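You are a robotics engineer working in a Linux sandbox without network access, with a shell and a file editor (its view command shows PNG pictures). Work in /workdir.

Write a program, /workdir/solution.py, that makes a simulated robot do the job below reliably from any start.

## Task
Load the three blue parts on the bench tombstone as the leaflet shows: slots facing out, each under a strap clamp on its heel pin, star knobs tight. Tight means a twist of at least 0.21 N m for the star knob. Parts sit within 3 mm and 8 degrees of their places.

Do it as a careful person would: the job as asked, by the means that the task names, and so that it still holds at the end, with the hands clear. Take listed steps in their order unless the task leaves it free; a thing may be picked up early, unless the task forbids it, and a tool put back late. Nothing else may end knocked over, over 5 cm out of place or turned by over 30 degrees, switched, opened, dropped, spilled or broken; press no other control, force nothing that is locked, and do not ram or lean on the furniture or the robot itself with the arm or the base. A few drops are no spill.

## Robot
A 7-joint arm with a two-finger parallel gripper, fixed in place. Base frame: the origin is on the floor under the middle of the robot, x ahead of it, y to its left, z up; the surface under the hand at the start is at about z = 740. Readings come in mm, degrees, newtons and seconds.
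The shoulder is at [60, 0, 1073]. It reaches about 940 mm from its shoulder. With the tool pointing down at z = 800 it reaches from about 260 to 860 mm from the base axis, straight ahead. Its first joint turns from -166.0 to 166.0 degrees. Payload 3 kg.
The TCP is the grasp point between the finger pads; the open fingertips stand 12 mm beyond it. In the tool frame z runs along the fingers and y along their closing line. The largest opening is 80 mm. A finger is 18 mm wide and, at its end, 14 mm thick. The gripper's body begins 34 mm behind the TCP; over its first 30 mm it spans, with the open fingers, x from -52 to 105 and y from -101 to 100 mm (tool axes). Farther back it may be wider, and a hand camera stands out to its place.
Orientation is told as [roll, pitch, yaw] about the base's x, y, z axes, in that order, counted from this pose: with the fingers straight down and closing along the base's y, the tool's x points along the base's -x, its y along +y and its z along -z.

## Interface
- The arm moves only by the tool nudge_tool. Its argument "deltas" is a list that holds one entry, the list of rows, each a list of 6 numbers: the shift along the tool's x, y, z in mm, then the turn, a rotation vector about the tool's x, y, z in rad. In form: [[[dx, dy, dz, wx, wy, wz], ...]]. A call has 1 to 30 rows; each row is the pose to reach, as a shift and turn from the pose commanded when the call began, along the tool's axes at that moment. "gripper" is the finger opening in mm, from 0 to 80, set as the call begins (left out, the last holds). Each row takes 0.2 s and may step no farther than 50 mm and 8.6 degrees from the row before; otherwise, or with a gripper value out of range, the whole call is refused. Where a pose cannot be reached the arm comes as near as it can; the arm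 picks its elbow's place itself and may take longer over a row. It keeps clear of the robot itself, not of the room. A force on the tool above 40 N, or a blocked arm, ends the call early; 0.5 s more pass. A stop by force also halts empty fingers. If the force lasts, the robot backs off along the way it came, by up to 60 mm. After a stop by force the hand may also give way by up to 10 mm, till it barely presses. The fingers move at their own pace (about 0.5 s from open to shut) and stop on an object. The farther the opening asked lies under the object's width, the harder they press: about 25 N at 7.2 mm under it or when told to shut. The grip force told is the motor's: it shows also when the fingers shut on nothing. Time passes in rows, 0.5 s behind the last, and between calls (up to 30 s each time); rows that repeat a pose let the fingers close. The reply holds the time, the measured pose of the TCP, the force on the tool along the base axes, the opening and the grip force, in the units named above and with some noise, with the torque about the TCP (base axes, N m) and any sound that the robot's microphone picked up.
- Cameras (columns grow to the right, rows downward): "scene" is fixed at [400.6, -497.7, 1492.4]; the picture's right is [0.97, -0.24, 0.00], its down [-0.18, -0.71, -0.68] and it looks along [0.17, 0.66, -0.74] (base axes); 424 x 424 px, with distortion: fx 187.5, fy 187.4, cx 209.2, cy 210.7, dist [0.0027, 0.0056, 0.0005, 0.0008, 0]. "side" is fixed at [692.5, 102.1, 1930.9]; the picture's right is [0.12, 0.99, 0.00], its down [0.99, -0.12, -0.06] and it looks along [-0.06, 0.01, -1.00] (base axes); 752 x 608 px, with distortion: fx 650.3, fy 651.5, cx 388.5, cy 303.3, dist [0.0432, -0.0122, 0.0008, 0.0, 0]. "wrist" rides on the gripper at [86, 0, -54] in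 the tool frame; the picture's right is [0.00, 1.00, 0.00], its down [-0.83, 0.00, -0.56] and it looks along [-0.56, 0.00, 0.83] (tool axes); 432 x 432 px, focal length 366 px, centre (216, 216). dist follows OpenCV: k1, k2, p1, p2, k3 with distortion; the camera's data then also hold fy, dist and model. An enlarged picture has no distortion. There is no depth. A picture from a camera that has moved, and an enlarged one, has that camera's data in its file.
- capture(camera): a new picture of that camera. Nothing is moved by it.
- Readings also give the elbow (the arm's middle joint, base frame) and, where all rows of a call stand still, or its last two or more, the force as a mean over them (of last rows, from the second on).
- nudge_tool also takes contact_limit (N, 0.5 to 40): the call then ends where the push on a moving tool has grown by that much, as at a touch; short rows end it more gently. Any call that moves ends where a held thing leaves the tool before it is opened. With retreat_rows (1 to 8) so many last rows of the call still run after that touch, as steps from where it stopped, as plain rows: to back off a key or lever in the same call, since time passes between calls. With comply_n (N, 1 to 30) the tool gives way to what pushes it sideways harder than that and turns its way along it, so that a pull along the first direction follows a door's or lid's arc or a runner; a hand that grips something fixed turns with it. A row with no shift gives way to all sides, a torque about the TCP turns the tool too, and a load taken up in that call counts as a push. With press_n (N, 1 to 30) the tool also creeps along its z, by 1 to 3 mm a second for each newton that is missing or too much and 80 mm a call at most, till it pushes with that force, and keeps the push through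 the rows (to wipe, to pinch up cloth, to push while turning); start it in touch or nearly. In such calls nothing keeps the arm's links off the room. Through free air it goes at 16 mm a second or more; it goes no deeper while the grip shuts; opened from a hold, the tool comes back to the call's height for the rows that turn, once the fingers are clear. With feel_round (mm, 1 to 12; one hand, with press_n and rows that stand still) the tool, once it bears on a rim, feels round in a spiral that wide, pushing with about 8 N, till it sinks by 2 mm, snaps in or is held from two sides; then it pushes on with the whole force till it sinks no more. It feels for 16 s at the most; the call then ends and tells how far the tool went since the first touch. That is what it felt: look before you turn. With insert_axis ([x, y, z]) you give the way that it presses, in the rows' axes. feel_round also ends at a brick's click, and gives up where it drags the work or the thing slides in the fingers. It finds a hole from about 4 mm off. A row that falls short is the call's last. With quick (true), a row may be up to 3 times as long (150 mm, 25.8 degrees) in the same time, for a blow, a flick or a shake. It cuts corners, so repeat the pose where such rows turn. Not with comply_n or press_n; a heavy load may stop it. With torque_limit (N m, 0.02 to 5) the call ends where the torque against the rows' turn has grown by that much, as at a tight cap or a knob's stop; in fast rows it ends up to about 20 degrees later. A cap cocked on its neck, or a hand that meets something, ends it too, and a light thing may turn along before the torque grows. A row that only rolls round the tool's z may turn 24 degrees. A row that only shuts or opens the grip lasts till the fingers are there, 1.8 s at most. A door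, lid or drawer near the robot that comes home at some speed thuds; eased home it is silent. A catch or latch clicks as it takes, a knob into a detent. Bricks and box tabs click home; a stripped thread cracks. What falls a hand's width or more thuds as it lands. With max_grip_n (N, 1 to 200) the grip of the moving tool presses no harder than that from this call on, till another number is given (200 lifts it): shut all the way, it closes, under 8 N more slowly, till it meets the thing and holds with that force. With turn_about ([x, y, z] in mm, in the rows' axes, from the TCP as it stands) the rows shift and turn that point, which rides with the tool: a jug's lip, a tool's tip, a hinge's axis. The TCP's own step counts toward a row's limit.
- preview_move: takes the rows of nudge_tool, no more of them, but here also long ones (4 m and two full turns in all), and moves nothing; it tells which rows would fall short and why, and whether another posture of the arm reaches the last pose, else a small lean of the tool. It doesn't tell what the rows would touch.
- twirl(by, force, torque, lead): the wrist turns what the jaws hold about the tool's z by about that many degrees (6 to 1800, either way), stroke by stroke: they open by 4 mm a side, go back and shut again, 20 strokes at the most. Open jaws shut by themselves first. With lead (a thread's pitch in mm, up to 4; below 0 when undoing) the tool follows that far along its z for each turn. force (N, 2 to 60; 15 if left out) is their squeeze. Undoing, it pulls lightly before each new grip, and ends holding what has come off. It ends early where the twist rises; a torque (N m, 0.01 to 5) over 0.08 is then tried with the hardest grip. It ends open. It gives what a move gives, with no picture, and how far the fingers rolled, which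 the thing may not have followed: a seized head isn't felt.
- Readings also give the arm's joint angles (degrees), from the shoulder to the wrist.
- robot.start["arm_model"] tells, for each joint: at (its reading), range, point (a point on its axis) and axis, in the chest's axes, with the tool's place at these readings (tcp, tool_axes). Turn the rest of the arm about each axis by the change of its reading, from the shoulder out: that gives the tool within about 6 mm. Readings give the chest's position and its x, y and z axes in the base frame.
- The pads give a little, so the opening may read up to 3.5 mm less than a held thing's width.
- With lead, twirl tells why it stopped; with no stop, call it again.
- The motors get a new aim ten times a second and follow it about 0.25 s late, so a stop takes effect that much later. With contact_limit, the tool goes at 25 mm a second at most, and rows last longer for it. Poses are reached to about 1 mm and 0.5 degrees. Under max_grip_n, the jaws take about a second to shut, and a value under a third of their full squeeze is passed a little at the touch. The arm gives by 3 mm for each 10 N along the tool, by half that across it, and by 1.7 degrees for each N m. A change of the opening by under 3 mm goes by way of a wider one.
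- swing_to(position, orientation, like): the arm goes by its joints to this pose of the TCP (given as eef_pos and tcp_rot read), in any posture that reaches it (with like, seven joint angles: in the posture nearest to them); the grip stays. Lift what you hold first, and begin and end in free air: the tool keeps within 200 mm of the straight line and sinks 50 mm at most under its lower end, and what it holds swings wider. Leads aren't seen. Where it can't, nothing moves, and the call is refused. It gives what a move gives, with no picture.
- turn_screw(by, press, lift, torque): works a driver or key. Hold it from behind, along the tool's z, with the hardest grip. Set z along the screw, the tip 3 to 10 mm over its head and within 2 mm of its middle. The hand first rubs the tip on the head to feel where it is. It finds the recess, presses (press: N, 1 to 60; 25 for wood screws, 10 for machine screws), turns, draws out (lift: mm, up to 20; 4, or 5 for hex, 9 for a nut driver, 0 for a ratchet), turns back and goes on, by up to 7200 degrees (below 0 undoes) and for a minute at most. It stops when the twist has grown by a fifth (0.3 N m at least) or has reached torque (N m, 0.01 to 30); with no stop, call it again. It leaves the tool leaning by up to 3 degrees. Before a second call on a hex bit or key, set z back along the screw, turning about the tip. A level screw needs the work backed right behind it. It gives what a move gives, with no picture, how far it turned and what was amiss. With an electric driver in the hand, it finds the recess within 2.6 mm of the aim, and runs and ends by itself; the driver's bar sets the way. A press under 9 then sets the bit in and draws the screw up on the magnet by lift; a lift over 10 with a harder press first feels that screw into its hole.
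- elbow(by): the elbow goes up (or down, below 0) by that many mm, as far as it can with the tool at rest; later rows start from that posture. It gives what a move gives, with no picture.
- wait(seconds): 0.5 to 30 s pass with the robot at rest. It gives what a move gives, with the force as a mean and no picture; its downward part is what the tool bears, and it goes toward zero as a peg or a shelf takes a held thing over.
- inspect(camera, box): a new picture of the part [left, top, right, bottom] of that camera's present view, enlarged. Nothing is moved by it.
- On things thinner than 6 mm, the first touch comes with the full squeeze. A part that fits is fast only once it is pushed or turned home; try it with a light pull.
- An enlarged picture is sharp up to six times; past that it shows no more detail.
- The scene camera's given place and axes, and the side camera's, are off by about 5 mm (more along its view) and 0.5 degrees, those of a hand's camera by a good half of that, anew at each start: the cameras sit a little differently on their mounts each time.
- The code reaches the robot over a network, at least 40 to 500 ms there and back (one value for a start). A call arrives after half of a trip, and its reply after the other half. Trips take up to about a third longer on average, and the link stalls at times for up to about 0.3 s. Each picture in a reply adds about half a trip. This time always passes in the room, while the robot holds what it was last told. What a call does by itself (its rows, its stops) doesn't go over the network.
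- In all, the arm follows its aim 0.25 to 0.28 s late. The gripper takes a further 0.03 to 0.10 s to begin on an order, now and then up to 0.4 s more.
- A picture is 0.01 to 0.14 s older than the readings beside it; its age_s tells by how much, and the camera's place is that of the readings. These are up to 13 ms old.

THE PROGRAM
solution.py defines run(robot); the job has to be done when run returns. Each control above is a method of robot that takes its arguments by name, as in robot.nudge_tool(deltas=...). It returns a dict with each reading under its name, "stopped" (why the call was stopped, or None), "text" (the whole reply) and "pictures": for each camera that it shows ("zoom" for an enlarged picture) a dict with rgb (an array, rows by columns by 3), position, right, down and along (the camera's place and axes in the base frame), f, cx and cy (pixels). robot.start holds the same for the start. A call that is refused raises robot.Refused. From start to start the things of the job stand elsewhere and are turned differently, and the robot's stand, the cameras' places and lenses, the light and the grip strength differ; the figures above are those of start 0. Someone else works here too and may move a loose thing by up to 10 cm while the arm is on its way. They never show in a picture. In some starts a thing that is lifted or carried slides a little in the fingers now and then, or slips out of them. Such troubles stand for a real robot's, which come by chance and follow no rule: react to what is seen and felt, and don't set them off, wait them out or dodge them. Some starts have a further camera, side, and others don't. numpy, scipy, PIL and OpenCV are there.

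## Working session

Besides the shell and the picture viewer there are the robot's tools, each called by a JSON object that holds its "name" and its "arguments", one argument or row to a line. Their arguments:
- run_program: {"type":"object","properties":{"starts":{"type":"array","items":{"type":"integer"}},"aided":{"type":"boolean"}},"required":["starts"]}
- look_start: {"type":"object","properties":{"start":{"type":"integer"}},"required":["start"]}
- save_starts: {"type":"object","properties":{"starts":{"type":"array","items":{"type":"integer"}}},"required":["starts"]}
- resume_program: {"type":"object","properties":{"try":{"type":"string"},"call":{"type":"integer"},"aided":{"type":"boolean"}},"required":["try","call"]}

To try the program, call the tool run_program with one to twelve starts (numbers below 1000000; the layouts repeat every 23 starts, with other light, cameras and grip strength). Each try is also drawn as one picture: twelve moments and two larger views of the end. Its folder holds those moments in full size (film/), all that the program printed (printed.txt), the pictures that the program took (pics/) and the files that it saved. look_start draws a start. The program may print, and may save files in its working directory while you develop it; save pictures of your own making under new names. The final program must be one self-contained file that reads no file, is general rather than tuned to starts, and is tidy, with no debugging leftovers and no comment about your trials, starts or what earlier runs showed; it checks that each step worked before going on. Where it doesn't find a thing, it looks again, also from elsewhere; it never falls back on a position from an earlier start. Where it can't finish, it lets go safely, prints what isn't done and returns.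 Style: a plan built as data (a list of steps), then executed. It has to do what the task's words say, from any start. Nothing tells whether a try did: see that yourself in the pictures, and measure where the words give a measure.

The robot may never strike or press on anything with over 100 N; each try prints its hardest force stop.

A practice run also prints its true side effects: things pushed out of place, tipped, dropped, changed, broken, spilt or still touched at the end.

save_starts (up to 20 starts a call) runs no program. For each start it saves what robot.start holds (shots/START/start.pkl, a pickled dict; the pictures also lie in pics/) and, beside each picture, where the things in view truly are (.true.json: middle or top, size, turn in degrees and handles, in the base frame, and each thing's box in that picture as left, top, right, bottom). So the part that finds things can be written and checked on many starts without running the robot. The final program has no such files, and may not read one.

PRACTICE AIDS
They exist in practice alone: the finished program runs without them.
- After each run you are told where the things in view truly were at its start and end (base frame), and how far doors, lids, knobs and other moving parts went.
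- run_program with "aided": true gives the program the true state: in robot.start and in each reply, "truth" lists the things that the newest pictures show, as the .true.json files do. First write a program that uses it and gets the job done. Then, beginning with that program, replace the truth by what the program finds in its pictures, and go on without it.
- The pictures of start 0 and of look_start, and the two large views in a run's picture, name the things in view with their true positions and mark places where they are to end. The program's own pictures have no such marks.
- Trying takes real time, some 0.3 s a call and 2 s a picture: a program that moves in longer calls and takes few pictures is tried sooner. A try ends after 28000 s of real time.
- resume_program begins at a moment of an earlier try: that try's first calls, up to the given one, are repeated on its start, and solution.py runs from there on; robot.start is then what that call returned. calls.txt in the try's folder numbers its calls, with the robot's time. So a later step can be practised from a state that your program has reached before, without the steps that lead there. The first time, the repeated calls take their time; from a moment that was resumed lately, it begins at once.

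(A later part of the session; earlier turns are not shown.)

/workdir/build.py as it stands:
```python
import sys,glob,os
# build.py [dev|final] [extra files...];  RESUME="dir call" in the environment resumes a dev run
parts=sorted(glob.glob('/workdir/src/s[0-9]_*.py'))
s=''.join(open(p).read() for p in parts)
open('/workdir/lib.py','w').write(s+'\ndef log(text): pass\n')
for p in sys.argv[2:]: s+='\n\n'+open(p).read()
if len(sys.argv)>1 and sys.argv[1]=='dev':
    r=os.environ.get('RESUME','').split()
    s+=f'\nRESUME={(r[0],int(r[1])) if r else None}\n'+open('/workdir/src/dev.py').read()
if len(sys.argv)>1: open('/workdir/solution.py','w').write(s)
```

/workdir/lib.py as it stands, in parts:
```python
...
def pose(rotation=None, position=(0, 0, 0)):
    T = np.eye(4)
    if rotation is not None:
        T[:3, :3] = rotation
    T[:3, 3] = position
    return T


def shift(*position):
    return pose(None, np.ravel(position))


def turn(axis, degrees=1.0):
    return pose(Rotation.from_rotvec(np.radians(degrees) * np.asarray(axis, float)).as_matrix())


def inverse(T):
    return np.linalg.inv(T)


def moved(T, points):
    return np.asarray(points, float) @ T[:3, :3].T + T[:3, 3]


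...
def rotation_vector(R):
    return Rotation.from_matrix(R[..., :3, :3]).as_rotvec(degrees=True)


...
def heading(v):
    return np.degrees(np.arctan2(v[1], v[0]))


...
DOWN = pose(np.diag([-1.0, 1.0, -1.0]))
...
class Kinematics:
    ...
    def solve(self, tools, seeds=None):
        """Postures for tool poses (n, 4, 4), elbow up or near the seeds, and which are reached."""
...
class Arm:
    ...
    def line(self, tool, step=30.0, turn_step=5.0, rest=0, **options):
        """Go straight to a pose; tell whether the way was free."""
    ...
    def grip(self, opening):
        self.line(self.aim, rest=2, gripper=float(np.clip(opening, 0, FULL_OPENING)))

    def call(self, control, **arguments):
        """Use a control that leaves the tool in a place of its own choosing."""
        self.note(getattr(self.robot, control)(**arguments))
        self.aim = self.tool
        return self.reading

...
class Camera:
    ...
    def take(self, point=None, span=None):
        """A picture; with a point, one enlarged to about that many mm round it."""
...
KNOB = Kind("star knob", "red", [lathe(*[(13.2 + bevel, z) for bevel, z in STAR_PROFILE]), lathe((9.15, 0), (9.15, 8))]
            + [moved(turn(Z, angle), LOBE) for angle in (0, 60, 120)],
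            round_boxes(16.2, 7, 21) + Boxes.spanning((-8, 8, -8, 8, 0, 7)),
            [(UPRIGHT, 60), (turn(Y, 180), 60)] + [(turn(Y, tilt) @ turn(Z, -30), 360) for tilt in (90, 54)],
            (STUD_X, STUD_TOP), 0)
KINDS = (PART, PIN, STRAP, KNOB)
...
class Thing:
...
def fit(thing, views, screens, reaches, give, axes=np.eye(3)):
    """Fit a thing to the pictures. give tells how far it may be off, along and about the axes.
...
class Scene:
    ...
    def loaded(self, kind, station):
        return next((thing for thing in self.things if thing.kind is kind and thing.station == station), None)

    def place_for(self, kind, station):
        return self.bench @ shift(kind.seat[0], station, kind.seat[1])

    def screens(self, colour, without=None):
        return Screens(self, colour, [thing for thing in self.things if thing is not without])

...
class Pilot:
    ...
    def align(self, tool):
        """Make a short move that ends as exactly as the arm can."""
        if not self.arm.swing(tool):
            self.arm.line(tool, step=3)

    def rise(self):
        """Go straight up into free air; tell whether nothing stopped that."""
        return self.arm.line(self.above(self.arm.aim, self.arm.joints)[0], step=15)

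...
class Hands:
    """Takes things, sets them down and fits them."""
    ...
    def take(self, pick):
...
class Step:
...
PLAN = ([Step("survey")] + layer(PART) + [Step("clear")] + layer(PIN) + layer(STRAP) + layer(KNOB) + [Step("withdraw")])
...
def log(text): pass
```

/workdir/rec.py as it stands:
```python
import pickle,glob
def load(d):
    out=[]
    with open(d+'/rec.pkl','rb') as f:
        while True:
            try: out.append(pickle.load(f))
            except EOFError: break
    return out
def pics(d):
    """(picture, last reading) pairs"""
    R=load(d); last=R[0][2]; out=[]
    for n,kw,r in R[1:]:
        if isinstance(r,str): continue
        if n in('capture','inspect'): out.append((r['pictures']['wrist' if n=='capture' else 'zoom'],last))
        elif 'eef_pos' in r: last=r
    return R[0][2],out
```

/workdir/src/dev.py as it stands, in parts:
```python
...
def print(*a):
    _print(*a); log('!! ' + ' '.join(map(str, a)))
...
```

```bash
cd /workdir; cut -c1-150 runs/021_start16/log.txt | tail -n +4
```

```text
  confirm 0.92 [-0.1 -0.1  0. ] 0.3
  gripped 31.2 off [-0.1 -0.6 -0.3]
  firm 0.61 [ 0.01 -0.04  0.01] [-0. -0.  0.]
  slid 0.59 [-0.51 -0.03  0.59] [-0.  -2.1  0.1]
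  entry off [ 0.5 -0.1  0.3]
  left -0.3 early 0.0 off [ 0.1  0.5 -0.3] force [0.1, -0.2, 0.2]
  pulled 0.0 from 941.4 [0.6, 0.6, -0.4] stopped in row 11: the force on the tool changed by as much as was asked; the commanded pose now lies on the 
  twirl [616.1 109.8 939.1] 840.2 None 1100.0 7
  twirl [616.2 110.4 937.2] 905.2 None 900.0 6
  twirl [616.  109.8 938. ] 941.5 the twist at the wrist rose to the torque asked for 184.0 4
gripped cmd 0.0 got 0.0 T [0.08, -0.22, 0.03] w 31.0 g 33.5 [-1.38, 1.17, 0.48] None []
fwd cmd 0.5 got 0.2 T [-0.15, 0.33, 0.09] w 31.0 g 34.9 [-0.7, 0.26, 0.67] None []
fwd cmd 1.0 got 0.6 T [-0.12, 0.3, 0.13] w 31.0 g 34.7 [0.91, 0.45, 0.16] None []
fwd cmd 1.5 got 1.0 T [0.03, -0.14, 0.2] w 31.0 g 33.9 [0.51, -0.24, 0.57] None []
fwd cmd 2.0 got 1.5 T [-0.07, -0.08, 0.16] w 31.0 g 34.5 [0.24, 0.28, 0.59] None []
fwd cmd 2.5 got 2.0 T [0.0, 0.24, 0.12] w 31.0 g 33.9 [-1.11, 2.45, 0.58] None []
fwd cmd 3.0 got 2.8 T [-0.02, 0.24, 0.12] w 31.0 g 34.0 [-1.3, 2.63, 0.71] None []
fwd cmd 3.5 got 3.2 T [0.01, -0.15, 0.08] w 31.0 g 34.0 [-0.71, 2.74, 0.88] None []
fwd cmd 4.0 got 3.6 T [-0.08, 0.29, 0.1] w 30.9 g 34.1 [-1.2, 2.68, 0.49] None []
fwd cmd 4.5 got 4.2 T [-0.08, 0.08, 0.19] w 30.9 g 33.6 [-0.14, 0.54, 0.37] None []
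fwd cmd 5.0 got 4.6 T [0.06, -0.24, 0.05] w 30.9 g 33.9 [0.19, 0.09, 0.65] None []
fwd cmd 5.5 got 5.2 T [0.05, -0.13, 0.15] w 30.9 g 34.3 [0.69, 0.11, -0.22] None []
fwd cmd 6.0 got 5.7 T [-0.1, 0.16, 0.09] w 30.8 g 34.1 [0.07, 0.36, 0.41] None []
fwd cmd 6.5 got 6.2 T [0.01, -0.22, 0.06] w 30.8 g 34.0 [0.08, -0.03, 0.31] None []
fwd cmd 7.0 got 6.7 T [0.02, -0.16, 0.07] w 30.8 g 34.1 [0.21, -0.14, 0.32] None []
fwd cmd 7.5 got 7.2 T [-0.05, -0.04, 0.11] w 30.9 g 33.8 [0.55, 0.32, 0.28] None []
fwd cmd 8.0 got 7.7 T [0.04, -0.07, 0.07] w 30.9 g 33.5 [0.12, 0.14, 0.27] None []
fwd cmd 8.5 got 8.3 T [0.05, -0.14, 0.01] w 30.8 g 33.6 [-0.03, 0.22, 0.35] None []
fwd cmd 9.0 got 8.9 T [0.08, 0.06, 0.02] w 30.8 g 34.2 [0.17, 0.1, 0.4] None []
fwd cmd 9.5 got 9.5 T [0.02, 0.02, 0.02] w 30.6 g 33.9 [-0.09, 0.01, 0.58] None []
fwd cmd 10.0 got 10.1 T [-0.06, 0.25, -0.05] w 30.6 g 33.6 [0.82, 0.08, -0.02] None []
fwd cmd 10.5 got 10.7 T [0.07, -0.21, -0.01] w 30.5 g 34.1 [0.08, 0.06, 0.17] None []
fwd cmd 11.0 got 10.8 T [-0.04, 0.14, -0.05] w 30.5 g 33.6 [-0.25, 0.25, 0.03] None []
fwd cmd 11.5 got 11.4 T [0.01, -0.26, -0.03] w 30.3 g 34.1 [0.02, -0.2, 0.36] None []
fwd cmd 12.0 got 11.8 T [-0.13, 0.39, 0.02] w 30.3 g 34.2 [0.0, -0.32, 0.71] None []
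fwd cmd 12.5 got 12.2 T [0.13, -0.33, 0.07] w 30.3 g 34.3 [0.77, -0.26, 0.2] None []
fwd cmd 13.0 got 12.6 T [-0.04, -0.14, 0.16] w 30.3 g 33.9 [0.49, -0.01, 0.44] None []
fwd cmd 13.5 got 13.0 T [0.05, -0.09, 0.31] w 30.3 g 33.8 [0.67, -0.1, 0.31] None []
fwd cmd 14.0 got 13.4 T [0.05, -0.28, 0.2] w 30.3 g 34.5 [0.49, -0.07, 0.0] None []
fwd cmd 14.5 got 14.1 T [-0.06, 0.46, 0.05] w 30.3 g 34.2 [-0.33, -0.11, 0.67] None []
fwd cmd 15.0 got 14.5 T [0.01, -0.27, 0.14] w 30.3 g 34.3 [-0.13, -0.22, 0.75] None []
fwd cmd 15.5 got 15.1 T [0.0, -0.21, 0.3] w 30.3 g 34.2 [-0.15, -0.38, 0.47] None []
fwd cmd 16.0 got 15.5 T [-0.04, 0.17, 0.12] w 30.3 g 34.2 [1.21, -0.2, 0.52] None []
fwd cmd 16.5 got 16.2 T [-0.01, 0.05, 0.4] w 30.3 g 33.9 [0.1, -0.5, -0.07] None []
fwd cmd 17.0 got 16.5 T [0.03, -0.17, 0.31] w 30.3 g 33.7 [0.04, -0.28, 0.08] None []
fwd cmd 17.5 got 17.1 T [-0.04, 0.4, 0.11] w 30.3 g 34.2 [-0.92, -0.73, 0.68] None []
fwd cmd 18.0 got 17.4 T [0.02, 0.5, 0.2] w 30.3 g 34.2 [-0.44, -0.3, 0.96] None []
fwd cmd 18.5 got 18.1 T [-0.04, -0.39, 0.35] w 30.3 g 33.9 [1.34, -2.2, 0.85] None []
fwd cmd 19.0 got 18.4 T [0.03, 0.03, 0.31] w 30.3 g 33.9 [-0.04, -0.73, 0.69] None []
fwd cmd 19.5 got 19.0 T [0.0, 0.32, 0.14] w 30.3 g 33.9 [0.2, -0.87, 0.8] None []
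fwd cmd 20.0 got 19.5 T [-0.07, -0.43, 0.29] w 30.3 g 34.0 [0.58, -0.17, 0.77] None []
back cmd 19.3 got 19.5 T [0.0, -0.32, 0.22] w 30.3 g 34.1 [0.3, -0.17, 1.11] None []
back cmd 18.6 got 18.9 T [0.01, 0.45, -0.02] w 30.3 g 34.1 [-0.17, 0.15, 1.03] None []
back cmd 17.9 got 18.0 T [0.0, -0.01, -0.38] w 30.3 g 34.1 [-0.2, 0.36, 1.02] None []
back cmd 17.2 got 17.5 T [0.01, -0.42, -0.07] w 30.3 g 34.4 [0.33, 0.16, 0.62] None []
back cmd 16.5 got 16.7 T [-0.01, 0.32, -0.25] w 30.3 g 33.8 [0.37, 0.53, -0.16] None []
back cmd 15.8 got 16.3 T [0.02, -0.44, -0.19] w 30.3 g 33.6 [-0.37, -0.03, 0.46] None []
back cmd 15.1 got 15.4 T [0.0, 0.2, -0.22] w 30.3 g 34.0 [-0.34, -0.06, 0.61] None []
back cmd 14.4 got 14.6 T [-0.03, -0.04, -0.11] w 30.3 g 34.4 [0.53, 0.55, 0.64] None []
back cmd 13.7 got 14.2 T [-0.09, 0.47, -0.14] w 30.3 g 33.7 [0.46, 0.32, 0.87] None []
back cmd 13.0 got 13.4 T [0.07, -0.36, -0.15] w 30.3 g 34.2 [-0.18, 0.11, 0.74] None []
```

```bash
cd /workdir; export OMP_NUM_THREADS=1 OPENBLAS_NUM_THREADS=1; cat > x1.py <<'E'
class Done(BaseException): pass
def _screw(self):
    a=self.arm
    def tw(torque,force=15):
      for _ in range(5):
        r=a.call("twirl", by=1800, force=force, torque=torque, lead=1.25)
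        log(f"  twirl {torque} {a.tool[:3, 3].round(1)} {r['clock']} {a.stopped} {r['fingers rolled']} {r['strokes']} yaw {r['tcp_rot'][2]}")
        if a.stopped: break
    def show(tag,n=4):
        T=[a.reading['wrist_torque'][2]]; G=[a.reading['tcp_rot'][2]]
        for _ in range(n):
            a.line(a.aim); T.append(a.reading['wrist_torque'][2]); G.append(a.reading['tcp_rot'][2])
        cmd=Rotation.from_matrix(a.aim[:3,:3]@DOWN[:3,:3]).as_euler('xyz',degrees=True)[2]
        log(f"{tag} cmd {cmd:.1f} lag {np.mean(G)-cmd:.2f} T {np.mean(T):.2f} sd {np.std(T):.2f} w {a.opening} z {a.tool[2,3]:.1f} {a.stopped} {[l for l in a.reading['text'].splitlines()[13:] if 'chest' not in l]}")
        return np.mean(T)
    tw(0.3)
    a.line(a.aim @ turn(Z, -60), turn_step=15)
    a.grip(0); show('gripped')
    for k in range(22):
        a.line(a.aim @ turn(Z, 5), turn_step=2.5)
        if show('fwd')>0.55: break
    for j in range(k+3):
        a.line(a.aim @ turn(Z, -5), turn_step=2.5); show('back',2)
    a.grip(45)
    tw(0.45)
    a.line(a.aim @ turn(Z, -60), turn_step=15)
    a.grip(0); show('gripped')
    for k in range(8):
        a.line(a.aim @ turn(Z, 4), turn_step=2.5)
        if show('fwd')>0.55: break
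    a.grip(45); self.pilot.rise()
    raise Done
Hands.screw_down=_screw
_run0=run
def run(robot):
    try: _run0(robot)
    except Done: pass
E
RESUME="runs/019_start16 322" python3 build.py dev x1.py
```

```text
(no output)
```

{"name": "resume_program", "arguments": {
  "try": "019_start16",
  "call": 322
}}

```text
start 16: the program ran to its end; ended at 1226 s after 264 calls; force stops 0; side effects: none; picture: runs/022_start16/film.png
truly, at the start (base frame, mm): blue part middle [671.0, 406.0, 804.0], turned -66.0 degrees; heel pin middle [703.0, -211.0, 757.0], turned -83.0 degrees; strap clamp middle [419.0, -151.0, 748.0], turned -46.0 degrees; blue part middle [781.0, 310.0, 792.0], turned 135.0 degrees; heel pin middle [722.0, 18.0, 757.0], turned -178.0 degrees; strap clamp middle [730.0, -390.0, 748.0], turned -98.0 degrees; blue part middle [794.0, 122.0, 792.0], turned 125.0 degrees; heel pin middle [698.0, -270.0, 757.0], turned -149.0 degrees; strap clamp middle [533.0, -213.0, 748.0], turned -153.0 degrees; star knob middle [472.0, 70.0, 750.0], turned -135.0 degrees; star knob middle [596.0, -365.0, 750.0], turned -11.0 degrees; star knob middle [470.0, -393.0, 750.0], turned -165.0 degrees
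truly, at the end (base frame, mm): blue part middle [585.0, 110.0, 850.0], turned -90.0 degrees; strap clamp middle [617.0, 19.0, 910.0], turned -90.0 degrees; blue part middle [586.0, 20.0, 850.0], turned -89.0 degrees; heel pin middle [646.0, 20.0, 889.0], turned -17.0 degrees; strap clamp middle [618.0, 199.0, 910.0], turned -90.0 degrees; blue part middle [585.0, 200.0, 850.0], turned -90.0 degrees; heel pin middle [646.0, 200.0, 889.0], turned -66.0 degrees; strap clamp middle [617.0, 110.0, 910.0], turned -90.0 degrees; star knob middle [472.0, 70.0, 750.0], turned -135.0 degrees; star knob middle [596.0, -365.0, 750.0], turned -11.0 degrees; star knob middle [616.0, 110.0, 928.0], turned -105.0 degrees; leaflet middle [924.0, -143.0, 873.0], turned -95.0 degrees
```

```bash
cd /workdir; cut -c1-150 runs/022_start16/log.txt | tail -n +11
```

```text
  twirl 0.3 [615.9 110.  937.5] 839.4 None 1100.0 7 yaw -120.5
  twirl 0.3 [615.8 109.8 935.2] 904.2 None 900.0 6 yaw -121.3
  twirl 0.3 [616.3 109.6 935.7] 929.7 the twist at the wrist rose to the torque asked for 95.0 3 yaw -34.9
gripped cmd 25.1 lag -0.00 T 0.04 sd 0.06 w 30.1 z 935.7 None []
fwd cmd 20.1 lag 0.34 T 0.24 sd 0.06 w 30.1 z 935.7 None []
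fwd cmd 15.1 lag 0.38 T 0.17 sd 0.16 w 30.1 z 935.7 None []
fwd cmd 10.1 lag 0.38 T 0.20 sd 0.09 w 30.1 z 935.7 None []
fwd cmd 5.1 lag 0.42 T 0.27 sd 0.11 w 30.1 z 935.7 None []
fwd cmd 0.1 lag 0.50 T 0.31 sd 0.15 w 30.1 z 935.7 None []
fwd cmd -4.9 lag 0.16 T 0.27 sd 0.08 w 31.0 z 935.7 None []
fwd cmd -9.9 lag 0.42 T 0.15 sd 0.13 w 31.2 z 935.7 None []
fwd cmd -14.9 lag 0.24 T 0.16 sd 0.04 w 31.2 z 935.7 None []
fwd cmd -19.9 lag 0.04 T 0.07 sd 0.08 w 30.9 z 935.7 None []
fwd cmd -24.9 lag -0.14 T -0.04 sd 0.07 w 30.6 z 935.7 None []
fwd cmd -29.9 lag 0.28 T 0.27 sd 0.13 w 30.6 z 935.7 None []
fwd cmd -34.9 lag 0.46 T 0.23 sd 0.12 w 30.7 z 935.7 None []
fwd cmd -39.9 lag 0.40 T 0.23 sd 0.07 w 31.3 z 935.6 None []
fwd cmd -44.9 lag 0.20 T 0.15 sd 0.11 w 31.4 z 935.6 None []
fwd cmd -49.9 lag -0.12 T 0.04 sd 0.09 w 31.0 z 935.5 None []
fwd cmd -54.9 lag -0.24 T -0.08 sd 0.11 w 30.8 z 935.6 None []
fwd cmd -59.9 lag 0.20 T 0.19 sd 0.14 w 30.7 z 935.5 None []
fwd cmd -64.9 lag 0.60 T 0.29 sd 0.08 w 31.0 z 935.7 None []
fwd cmd -69.9 lag 0.44 T 0.22 sd 0.10 w 31.3 z 935.9 None []
fwd cmd -74.9 lag 0.06 T 0.15 sd 0.10 w 31.4 z 935.9 None []
fwd cmd -79.9 lag 0.00 T 0.02 sd 0.11 w 31.3 z 935.8 None []
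fwd cmd -84.9 lag -0.24 T -0.04 sd 0.11 w 30.9 z 935.7 None []
back cmd -79.9 lag -0.67 T -0.25 sd 0.10 w 31.1 z 935.6 None []
back cmd -74.9 lag -0.40 T -0.17 sd 0.13 w 31.2 z 935.6 None []
back cmd -69.9 lag -0.37 T -0.13 sd 0.09 w 31.2 z 935.8 None []
back cmd -64.9 lag 0.00 T -0.04 sd 0.11 w 31.0 z 935.8 None []
back cmd -59.9 lag -0.17 T -0.05 sd 0.13 w 30.6 z 935.6 None []
back cmd -54.9 lag -0.67 T -0.30 sd 0.18 w 30.6 z 935.6 None []
back cmd -49.9 lag -0.70 T -0.29 sd 0.11 w 30.6 z 935.5 None []
back cmd -44.9 lag -0.50 T -0.25 sd 0.05 w 30.6 z 935.5 None []
back cmd -39.9 lag -0.53 T -0.01 sd 0.07 w 30.6 z 935.5 None []
back cmd -34.9 lag -0.43 T -0.14 sd 0.02 w 30.6 z 935.5 None []
back cmd -29.9 lag -0.47 T -0.10 sd 0.09 w 30.6 z 935.6 None []
back cmd -24.9 lag -0.03 T -0.03 sd 0.01 w 30.6 z 935.6 None []
back cmd -19.9 lag -0.40 T -0.07 sd 0.05 w 30.6 z 935.6 None []
back cmd -14.9 lag -0.23 T -0.06 sd 0.02 w 30.6 z 935.6 None []
back cmd -9.9 lag -0.07 T -0.02 sd 0.03 w 30.6 z 935.7 None []
back cmd -4.9 lag -0.30 T -0.02 sd 0.01 w 30.6 z 935.7 None []
back cmd 0.1 lag -0.10 T -0.03 sd 0.01 w 30.6 z 935.8 None []
back cmd 5.1 lag -0.04 T 0.02 sd 0.04 w 30.6 z 935.8 None []
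back cmd 10.1 lag -0.10 T -0.02 sd 0.01 w 30.6 z 935.9 None []
back cmd 15.1 lag -0.10 T -0.03 sd 0.01 w 30.6 z 935.9 None []
back cmd 20.1 lag -0.04 T -0.00 sd 0.02 w 30.6 z 935.9 None []
back cmd 25.1 lag -0.17 T -0.01 sd 0.01 w 30.6 z 935.9 None []
back cmd 30.1 lag -0.27 T -0.02 sd 0.01 w 30.6 z 936.0 None []
back cmd 35.1 lag -0.10 T -0.02 sd 0.01 w 30.6 z 935.9 None []
  twirl 0.45 [615.7 110.1 937. ] 1170.0 the twist at the wrist rose to the torque asked for 229.0 4 yaw -19.1
gripped cmd 40.9 lag -0.20 T 0.05 sd 0.11 w 30.5 z 936.7 None []
fwd cmd 36.9 lag 0.52 T 0.27 sd 0.14 w 30.5 z 936.7 None []
fwd cmd 32.9 lag 0.70 T 0.42 sd 0.14 w 30.5 z 936.7 None []
fwd cmd 28.9 lag 0.56 T 0.26 sd 0.15 w 30.3 z 936.8 None []
fwd cmd 24.9 lag 0.66 T 0.34 sd 0.20 w 30.9 z 936.9 None []
fwd cmd 20.9 lag 0.60 T 0.21 sd 0.17 w 31.1 z 937.1 None []
fwd cmd 16.9 lag 0.38 T 0.20 sd 0.10 w 31.2 z 937.3 None []
fwd cmd 12.9 lag 0.24 T 0.15 sd 0.11 w 31.3 z 937.6 None []
fwd cmd 8.9 lag 0.24 T -0.01 sd 0.14 w 31.6 z 937.7 None []
```

```bash
cd /workdir; export OMP_NUM_THREADS=1 OPENBLAS_NUM_THREADS=1; python3 - <<'E'
from rec import load
import numpy as np,glob
for d in sorted(glob.glob('runs/01[6-9]*')):
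    try: R=load(d)
    except Exception as e: print(d,e); continue
    f=[(round(r['gripper_width']),r['finger_force']) for n,k,r in R if isinstance(r,dict) and r.get('finger_force',0)>5]
    if f: print(d,{w:round(np.median([b for a,b in f if a==w]),1) for w in sorted({a for a,b in f})})
E
```

```text
runs/016_start0 {0: np.float64(19.6)}
runs/017_start0 {0: np.float64(19.5)}
runs/018_start0 {17: np.float64(25.0), 26: np.float64(25.0), 52: np.float64(25.0)}
runs/019_start13 {16: np.float64(42.0), 17: np.float64(41.9), 26: np.float64(42.1), 31: np.float64(42.0), 32: np.float64(42.0), 52: np.float64(42.0)}
runs/019_start16 {0: np.float64(26.4), 17: np.float64(33.9), 26: np.float64(34.0), 32: np.float64(33.8), 52: np.float64(34.0)}
runs/019_start18 {17: np.float64(37.8), 26: np.float64(38.1), 30: np.float64(38.2), 31: np.float64(37.9), 52: np.float64(38.0)}
runs/019_start3 {0: np.float64(27.9), 17: np.float64(36.0), 26: np.float64(36.0), 28: np.float64(36.0), 30: np.float64(36.4), 31: np.float64(36.1), 52: np.float64(35.9)}
```

```bash
cd /workdir; export OMP_NUM_THREADS=1 OPENBLAS_NUM_THREADS=1; cat > x1.py <<'E'
class Done(BaseException): pass
PLAN[:]=[Step("survey")]+[Step("load",k,0.0) for k in KINDS]
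def _screw(self):
    a=self.arm; sc=self.scene; knob=sc.loaded(KNOB,0.0); seat=sc.place_for(KNOB,0.0)
    def yaw(tag):
        a.grip(70)
        th=shift(-8*Z)@seat
        v=self.eyes.camera.take(moved(th,KNOB.middle),70); s=sc.screens('red',knob)
        f,q=max((fit(Thing(KNOB,th@turn(Z,y)),[v],s,(3,2,1.5,1),np.array([1,1,1,.1,.1,20])) for y in (0,15,30,45)),key=lambda r:r[1])
        log(f"{tag}: knob yaw {heading(f.pose[:3,0])%60:.1f} q {q:.2f} z {f.pose[2,3]:.2f} clock {a.reading['clock']} call {a.robot.count}"); return f
    def flats(f):
        c=[shift(0,0,0)@pose(f.pose[:3,:3],np.r_[seat[:2,3],seat[2,3]+8])@turn(Z,k)@DOWN for k in range(0,360,60)]
        J,ok=a.kinematics.solve(np.array(c),a.joints)
        b=np.argmin(np.abs(J[:,6]+40)+1000*~ok+np.abs(rotation_vector(inverse(a.tool)@np.array(c))[:,2]))
        a.line(c[b],turn_step=8); self.pilot.align(c[b]); a.grip(0)
    def tw(torque,force=15):
      for _ in range(4):
        r=a.call("twirl", by=1800, force=force, torque=torque, lead=1.25 if torque<0.2 else 0.01)
        log(f"  twirl {torque} {a.tool[:3, 3].round(1)} {r['clock']} {a.stopped} {r['fingers rolled']} {r['strokes']} j7 {a.joints[6]}")
        if a.stopped or torque>0.2: break
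    def show(tag,n=5):
        T=[a.reading['wrist_torque'][2]]; G=[a.reading['tcp_rot'][2]]
        for _ in range(n):
            a.line(a.aim); T.append(a.reading['wrist_torque'][2]); G.append(a.reading['tcp_rot'][2])
        cmd=Rotation.from_matrix(a.aim[:3,:3]@DOWN[:3,:3]).as_euler('xyz',degrees=True)[2]
        log(f"   {tag} cmd {cmd:.1f} lag {np.mean(G)-cmd:.2f} T {np.mean(T):.2f} sd {np.std(T):.2f} w {a.opening} {a.stopped}")
        return np.mean(T)
    def slow(f,n,s=5):
        flats(f); w=a.opening
        for k in range(n):
            a.line(a.aim @ turn(Z, s), turn_step=2.5); show('slow')
            if a.opening>w+0.7: break
        return yaw('after slow')
    tw(0.07)
    f=yaw('seated')
    f=slow(f,14)
    flats(f); a.grip(45); tw(0.3); f=yaw('tw .3')
    flats(f); a.grip(45); tw(0.6); f=yaw('tw .6')
    for k in range(2):
        flats(f); a.line(a.aim@turn(Z,45),turn_step=23); f=yaw('fast')
    f=slow(f,4,3)
    f=slow(f,10,-5)
    self.pilot.rise()
    raise Done
Hands.screw_down=_screw
_run0=run
def run(robot):
    try: _run0(robot)
    except Done: pass
E
python3 build.py dev x1.py
```

```text
(no output)
```

{"name": "run_program", "arguments": {
  "starts": [0,13]
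}}

```text
start 0: the program ran to its end; ended at 697 s after 336 calls; force stops 0; side effects: none; picture: runs/023_start0/film.png
truly, at the start (base frame, mm): blue part middle [780.0, 286.0, 792.0], turned -103.0 degrees; heel pin middle [759.0, -91.0, 757.0], turned -56.0 degrees; strap clamp middle [505.0, 1.0, 748.0], turned 7.0 degrees; blue part middle [611.0, 483.0, 792.0], turned -86.0 degrees; heel pin middle [541.0, -400.0, 757.0], turned 15.0 degrees; strap clamp middle [404.0, -79.0, 748.0], turned -110.0 degrees; blue part middle [658.0, 397.0, 804.0], turned 86.0 degrees; heel pin middle [724.0, -172.0, 757.0], turned 29.0 degrees; strap clamp middle [755.0, -279.0, 748.0], turned 22.0 degrees; star knob middle [820.0, -163.0, 750.0], turned -80.0 degrees; star knob middle [831.0, -280.0, 750.0], turned -17.0 degrees; star knob middle [448.0, -176.0, 750.0], turned -90.0 degrees
truly, at the end (base frame, mm): blue part middle [780.0, 286.0, 792.0], turned -103.0 degrees; heel pin middle [759.0, -91.0, 757.0], turned -56.0 degrees; strap clamp middle [505.0, 1.0, 748.0], turned 7.0 degrees; blue part middle [611.0, 483.0, 792.0], turned -86.0 degrees; heel pin middle [696.0, 110.0, 889.0], turned 46.0 degrees; strap clamp middle [404.0, -79.0, 748.0], turned -110.0 degrees; blue part middle [635.0, 110.0, 850.0], turned -90.0 degrees; heel pin middle [724.0, -172.0, 757.0], turned 29.0 degrees; strap clamp middle [667.0, 111.0, 910.0], turned -90.0 degrees; star knob middle [820.0, -163.0, 750.0], turned -80.0 degrees; star knob middle [831.0, -280.0, 750.0], turned -17.0 degrees; star knob middle [666.0, 110.0, 928.0], turned -101.0 degrees; leaflet middle [1003.0, -84.0, 873.0], turned -91.0 degrees

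start 13: the program ran to its end; ended at 1014 s after 360 calls; force stops 0; side effects: none; picture: runs/023_start13/film.png
truly, at the start (base frame, mm): blue part middle [535.0, 434.0, 792.0], turned -153.0 degrees; heel pin middle [716.0, -54.0, 757.0], turned -128.0 degrees; strap clamp middle [665.0, -235.0, 748.0], turned -45.0 degrees; blue part middle [576.0, 322.0, 804.0], turned -110.0 degrees; heel pin middle [749.0, 46.0, 749.0], turned 87.0 degrees; strap clamp middle [399.0, -60.0, 748.0], turned -175.0 degrees; blue part middle [814.0, 356.0, 754.0], turned -69.0 degrees; heel pin middle [789.0, -301.0, 757.0], turned -19.0 degrees; strap clamp middle [683.0, -351.0, 748.0], turned -96.0 degrees; star knob middle [560.0, -385.0, 750.0], turned 103.0 degrees; star knob middle [703.0, -425.0, 750.0], turned -137.0 degrees; star knob middle [629.0, -425.0, 750.0], turned 152.0 degrees
truly, at the end (base frame, mm): blue part middle [535.0, 434.0, 792.0], turned -153.0 degrees; heel pin middle [646.0, 60.0, 889.0], turned 175.0 degrees; strap clamp middle [665.0, -235.0, 748.0], turned -45.0 degrees; blue part middle [585.0, 60.0, 850.0], turned -90.0 degrees; heel pin middle [749.0, 46.0, 749.0], turned 87.0 degrees; strap clamp middle [399.0, -60.0, 748.0], turned -175.0 degrees; blue part middle [814.0, 356.0, 754.0], turned -69.0 degrees; heel pin middle [788.0, -205.0, 749.0], turned -52.0 degrees; strap clamp middle [617.0, 60.0, 910.0], turned -90.0 degrees; star knob middle [616.0, 60.0, 928.0], turned -19.0 degrees; star knob middle [703.0, -425.0, 750.0], turned -137.0 degrees; star knob middle [629.0, -425.0, 750.0], turned 152.0 degrees; leaflet middle [935.0, -119.0, 873.0], turned -92.0 degrees
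load heel pin at the middle station: the heel pin is not where it was
```

```bash
cd /workdir; for n in 0 13; do grep -A100 pulled runs/023_start$n/log.txt | cut -c1-130; done
```

```text
  pulled 0.0 from 941.4 [7.0, 2.7, -0.7] stopped in row 8: the force on the tool changed by as much as was asked; the commanded po
  twirl 0.07 [665.9 109.9 939.1] 311.8 None 696.0 8 j7 19.9
  twirl 0.07 [665.5 110.9 937.8] 374.8 None 650.0 9 j7 118.9
  twirl 0.07 [665.7 109.6 935.3] 449.0 the twist at the wrist rose to the torque asked for 720.0 8 j7 -43.4
seated: knob yaw 5.3 q 0.97 z 918.68 clock 450.4 call 126
   slow cmd 60.3 lag 0.04 T 0.02 sd 0.03 w 31.1 None
   slow cmd 55.3 lag 0.09 T 0.06 sd 0.04 w 31.1 None
   slow cmd 50.3 lag 0.01 T 0.09 sd 0.05 w 31.1 None
   slow cmd 45.3 lag 0.23 T 0.15 sd 0.02 w 31.1 None
   slow cmd 40.3 lag 0.21 T 0.09 sd 0.06 w 31.1 None
   slow cmd 35.3 lag 0.13 T 0.04 sd 0.07 w 31.1 None
   slow cmd 30.3 lag -0.12 T -0.03 sd 0.08 w 30.6 None
   slow cmd 25.3 lag 0.31 T 0.13 sd 0.06 w 30.6 None
   slow cmd 20.3 lag 0.31 T 0.16 sd 0.11 w 30.6 None
   slow cmd 15.3 lag 0.49 T 0.21 sd 0.10 w 30.6 None
   slow cmd 10.3 lag 0.63 T 0.27 sd 0.12 w 30.6 None
   slow cmd 5.3 lag 0.43 T 0.26 sd 0.16 w 30.6 None
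   slow cmd 0.3 lag 0.56 T 0.21 sd 0.11 w 30.8 None
   slow cmd -4.7 lag 0.31 T 0.19 sd 0.07 w 31.8 None
after slow: knob yaw 20.0 q 0.98 z 918.39 clock 523.5 call 215
  twirl 0.3 [666.3 109.6 934.4] 543.4 the twist at the wrist rose to the torque asked for 29.0 2 j7 35.1
tw .3: knob yaw 19.7 q 0.98 z 918.82 clock 544.7 call 222
  twirl 0.6 [666.1 109.9 941. ] 600.0 it turns too hard, or the strokes slip, at about 0.46 N m 503.0 6 j7 -36.1
tw .6: knob yaw 17.2 q 0.97 z 918.44 clock 601.3 call 229
fast: knob yaw 17.1 q 0.96 z 918.50 clock 607.3 call 235
fast: knob yaw 15.0 q 0.99 z 918.52 clock 613.7 call 241
   slow cmd 12.0 lag 0.12 T 0.05 sd 0.13 w 31.2 None
   slow cmd 9.0 lag 0.15 T 0.03 sd 0.12 w 31.2 None
   slow cmd 6.0 lag -0.12 T -0.03 sd 0.09 w 31.0 None
   slow cmd 3.0 lag -0.20 T -0.06 sd 0.13 w 30.7 None
after slow: knob yaw 16.7 q 0.97 z 918.50 clock 639.3 call 270
   slow cmd 21.7 lag 0.00 T -0.06 sd 0.13 w 31.2 None
   slow cmd 26.7 lag 0.12 T 0.07 sd 0.12 w 31.1 None
   slow cmd 31.7 lag -0.23 T -0.10 sd 0.11 w 30.6 None
   slow cmd 36.7 lag -0.35 T -0.24 sd 0.11 w 31.0 None
   slow cmd 41.7 lag -0.11 T -0.10 sd 0.14 w 31.3 None
   slow cmd 46.7 lag 0.00 T -0.01 sd 0.13 w 31.4 None
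   slow cmd 51.7 lag -0.10 T -0.03 sd 0.07 w 31.4 None
   slow cmd 56.7 lag -0.01 T 0.04 sd 0.12 w 30.9 None
   slow cmd 61.7 lag 0.04 T 0.03 sd 0.08 w 30.6 None
   slow cmd 66.7 lag -0.23 T -0.20 sd 0.14 w 30.7 None
after slow: knob yaw 19.3 q 0.99 z 918.27 clock 695.3 call 335
  pulled 0.0 from 940.7 [-0.6, 0.3, -1.4] stopped in row 11: the force on the tool changed by as much as was asked; the commanded 
  twirl 0.07 [616.1  60.1 938.6] 441.4 None 721.0 8 j7 104.9
  twirl 0.07 [615.9  59.8 935.9] 510.6 None 890.0 6 j7 97.2
  twirl 0.07 [615.7  60.1 934.4] 575.3 None 430.0 8 j7 46.7
  twirl 0.07 [615.8  60.2 934.3] 589.7 the twist at the wrist rose to the torque asked for 1.0 2 j7 61.9
seated: knob yaw 3.5 q 0.96 z 918.63 clock 591.5 call 150
   slow cmd -61.5 lag 0.04 T 0.05 sd 0.03 w 31.3 None
   slow cmd -66.5 lag 0.13 T 0.09 sd 0.05 w 31.3 None
   slow cmd -71.5 lag 0.31 T 0.05 sd 0.07 w 31.3 None
   slow cmd -76.5 lag 0.24 T 0.10 sd 0.05 w 31.3 None
   slow cmd -81.5 lag 0.14 T 0.09 sd 0.09 w 31.3 None
   slow cmd -86.5 lag 0.28 T 0.08 sd 0.11 w 31.2 None
   slow cmd -91.5 lag 0.01 T -0.00 sd 0.15 w 31.0 None
   slow cmd -96.5 lag -0.16 T -0.08 sd 0.10 w 30.3 None
   slow cmd -101.5 lag 0.23 T 0.12 sd 0.13 w 30.3 None
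   slow cmd -106.5 lag 0.23 T 0.14 sd 0.19 w 30.3 None
   slow cmd -111.5 lag 0.39 T 0.21 sd 0.09 w 30.3 None
   slow cmd -116.5 lag 0.61 T 0.24 sd 0.15 w 30.3 None
   slow cmd -121.5 lag 0.43 T 0.33 sd 0.20 w 30.4 None
   slow cmd -126.5 lag 0.48 T 0.29 sd 0.17 w 30.4 None
after slow: knob yaw 15.0 q 0.95 z 918.56 clock 701.9 call 239
  twirl 0.3 [616.2  60.1 940. ] 791.0 None 568.0 8 j7 94.7
tw .3: knob yaw 12.7 q 0.98 z 918.40 clock 792.8 call 246
  twirl 0.6 [616.9  55.5 945.3] 870.6 None 950.0 6 j7 99.9
tw .6: knob yaw 11.4 q 0.99 z 918.57 clock 872.5 call 253
fast: knob yaw 6.2 q 0.94 z 918.66 clock 881.9 call 259
fast: knob yaw 6.2 q 0.94 z 918.51 clock 891.0 call 265
   slow cmd -56.8 lag 0.13 T 0.05 sd 0.18 w 31.1 None
   slow cmd -59.8 lag 0.18 T -0.08 sd 0.11 w 31.2 None
   slow cmd -62.8 lag 0.04 T -0.08 sd 0.16 w 30.4 None
   slow cmd -65.8 lag -0.19 T -0.10 sd 0.09 w 30.1 None
after slow: knob yaw 7.5 q 0.99 z 918.43 clock 928.6 call 294
   slow cmd -47.5 lag -0.10 T -0.01 sd 0.09 w 31.2 None
   slow cmd -42.5 lag 0.35 T 0.24 sd 0.12 w 30.7 None
   slow cmd -37.5 lag -0.32 T -0.09 sd 0.15 w 30.3 None
   slow cmd -32.5 lag -0.62 T -0.34 sd 0.21 w 30.3 None
   slow cmd -27.5 lag -0.38 T -0.25 sd 0.23 w 30.3 None
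   slow cmd -22.5 lag -0.43 T -0.14 sd 0.11 w 30.3 None
   slow cmd -17.5 lag -0.35 T -0.17 sd 0.14 w 30.3 None
   slow cmd -12.5 lag -0.37 T -0.12 sd 0.12 w 30.3 None
   slow cmd -7.5 lag -0.30 T -0.14 sd 0.11 w 30.3 None
   slow cmd -2.5 lag -0.03 T -0.08 sd 0.08 w 30.3 None
after slow: knob yaw 39.7 q 0.96 z 918.35 clock 1011.2 call 359
```

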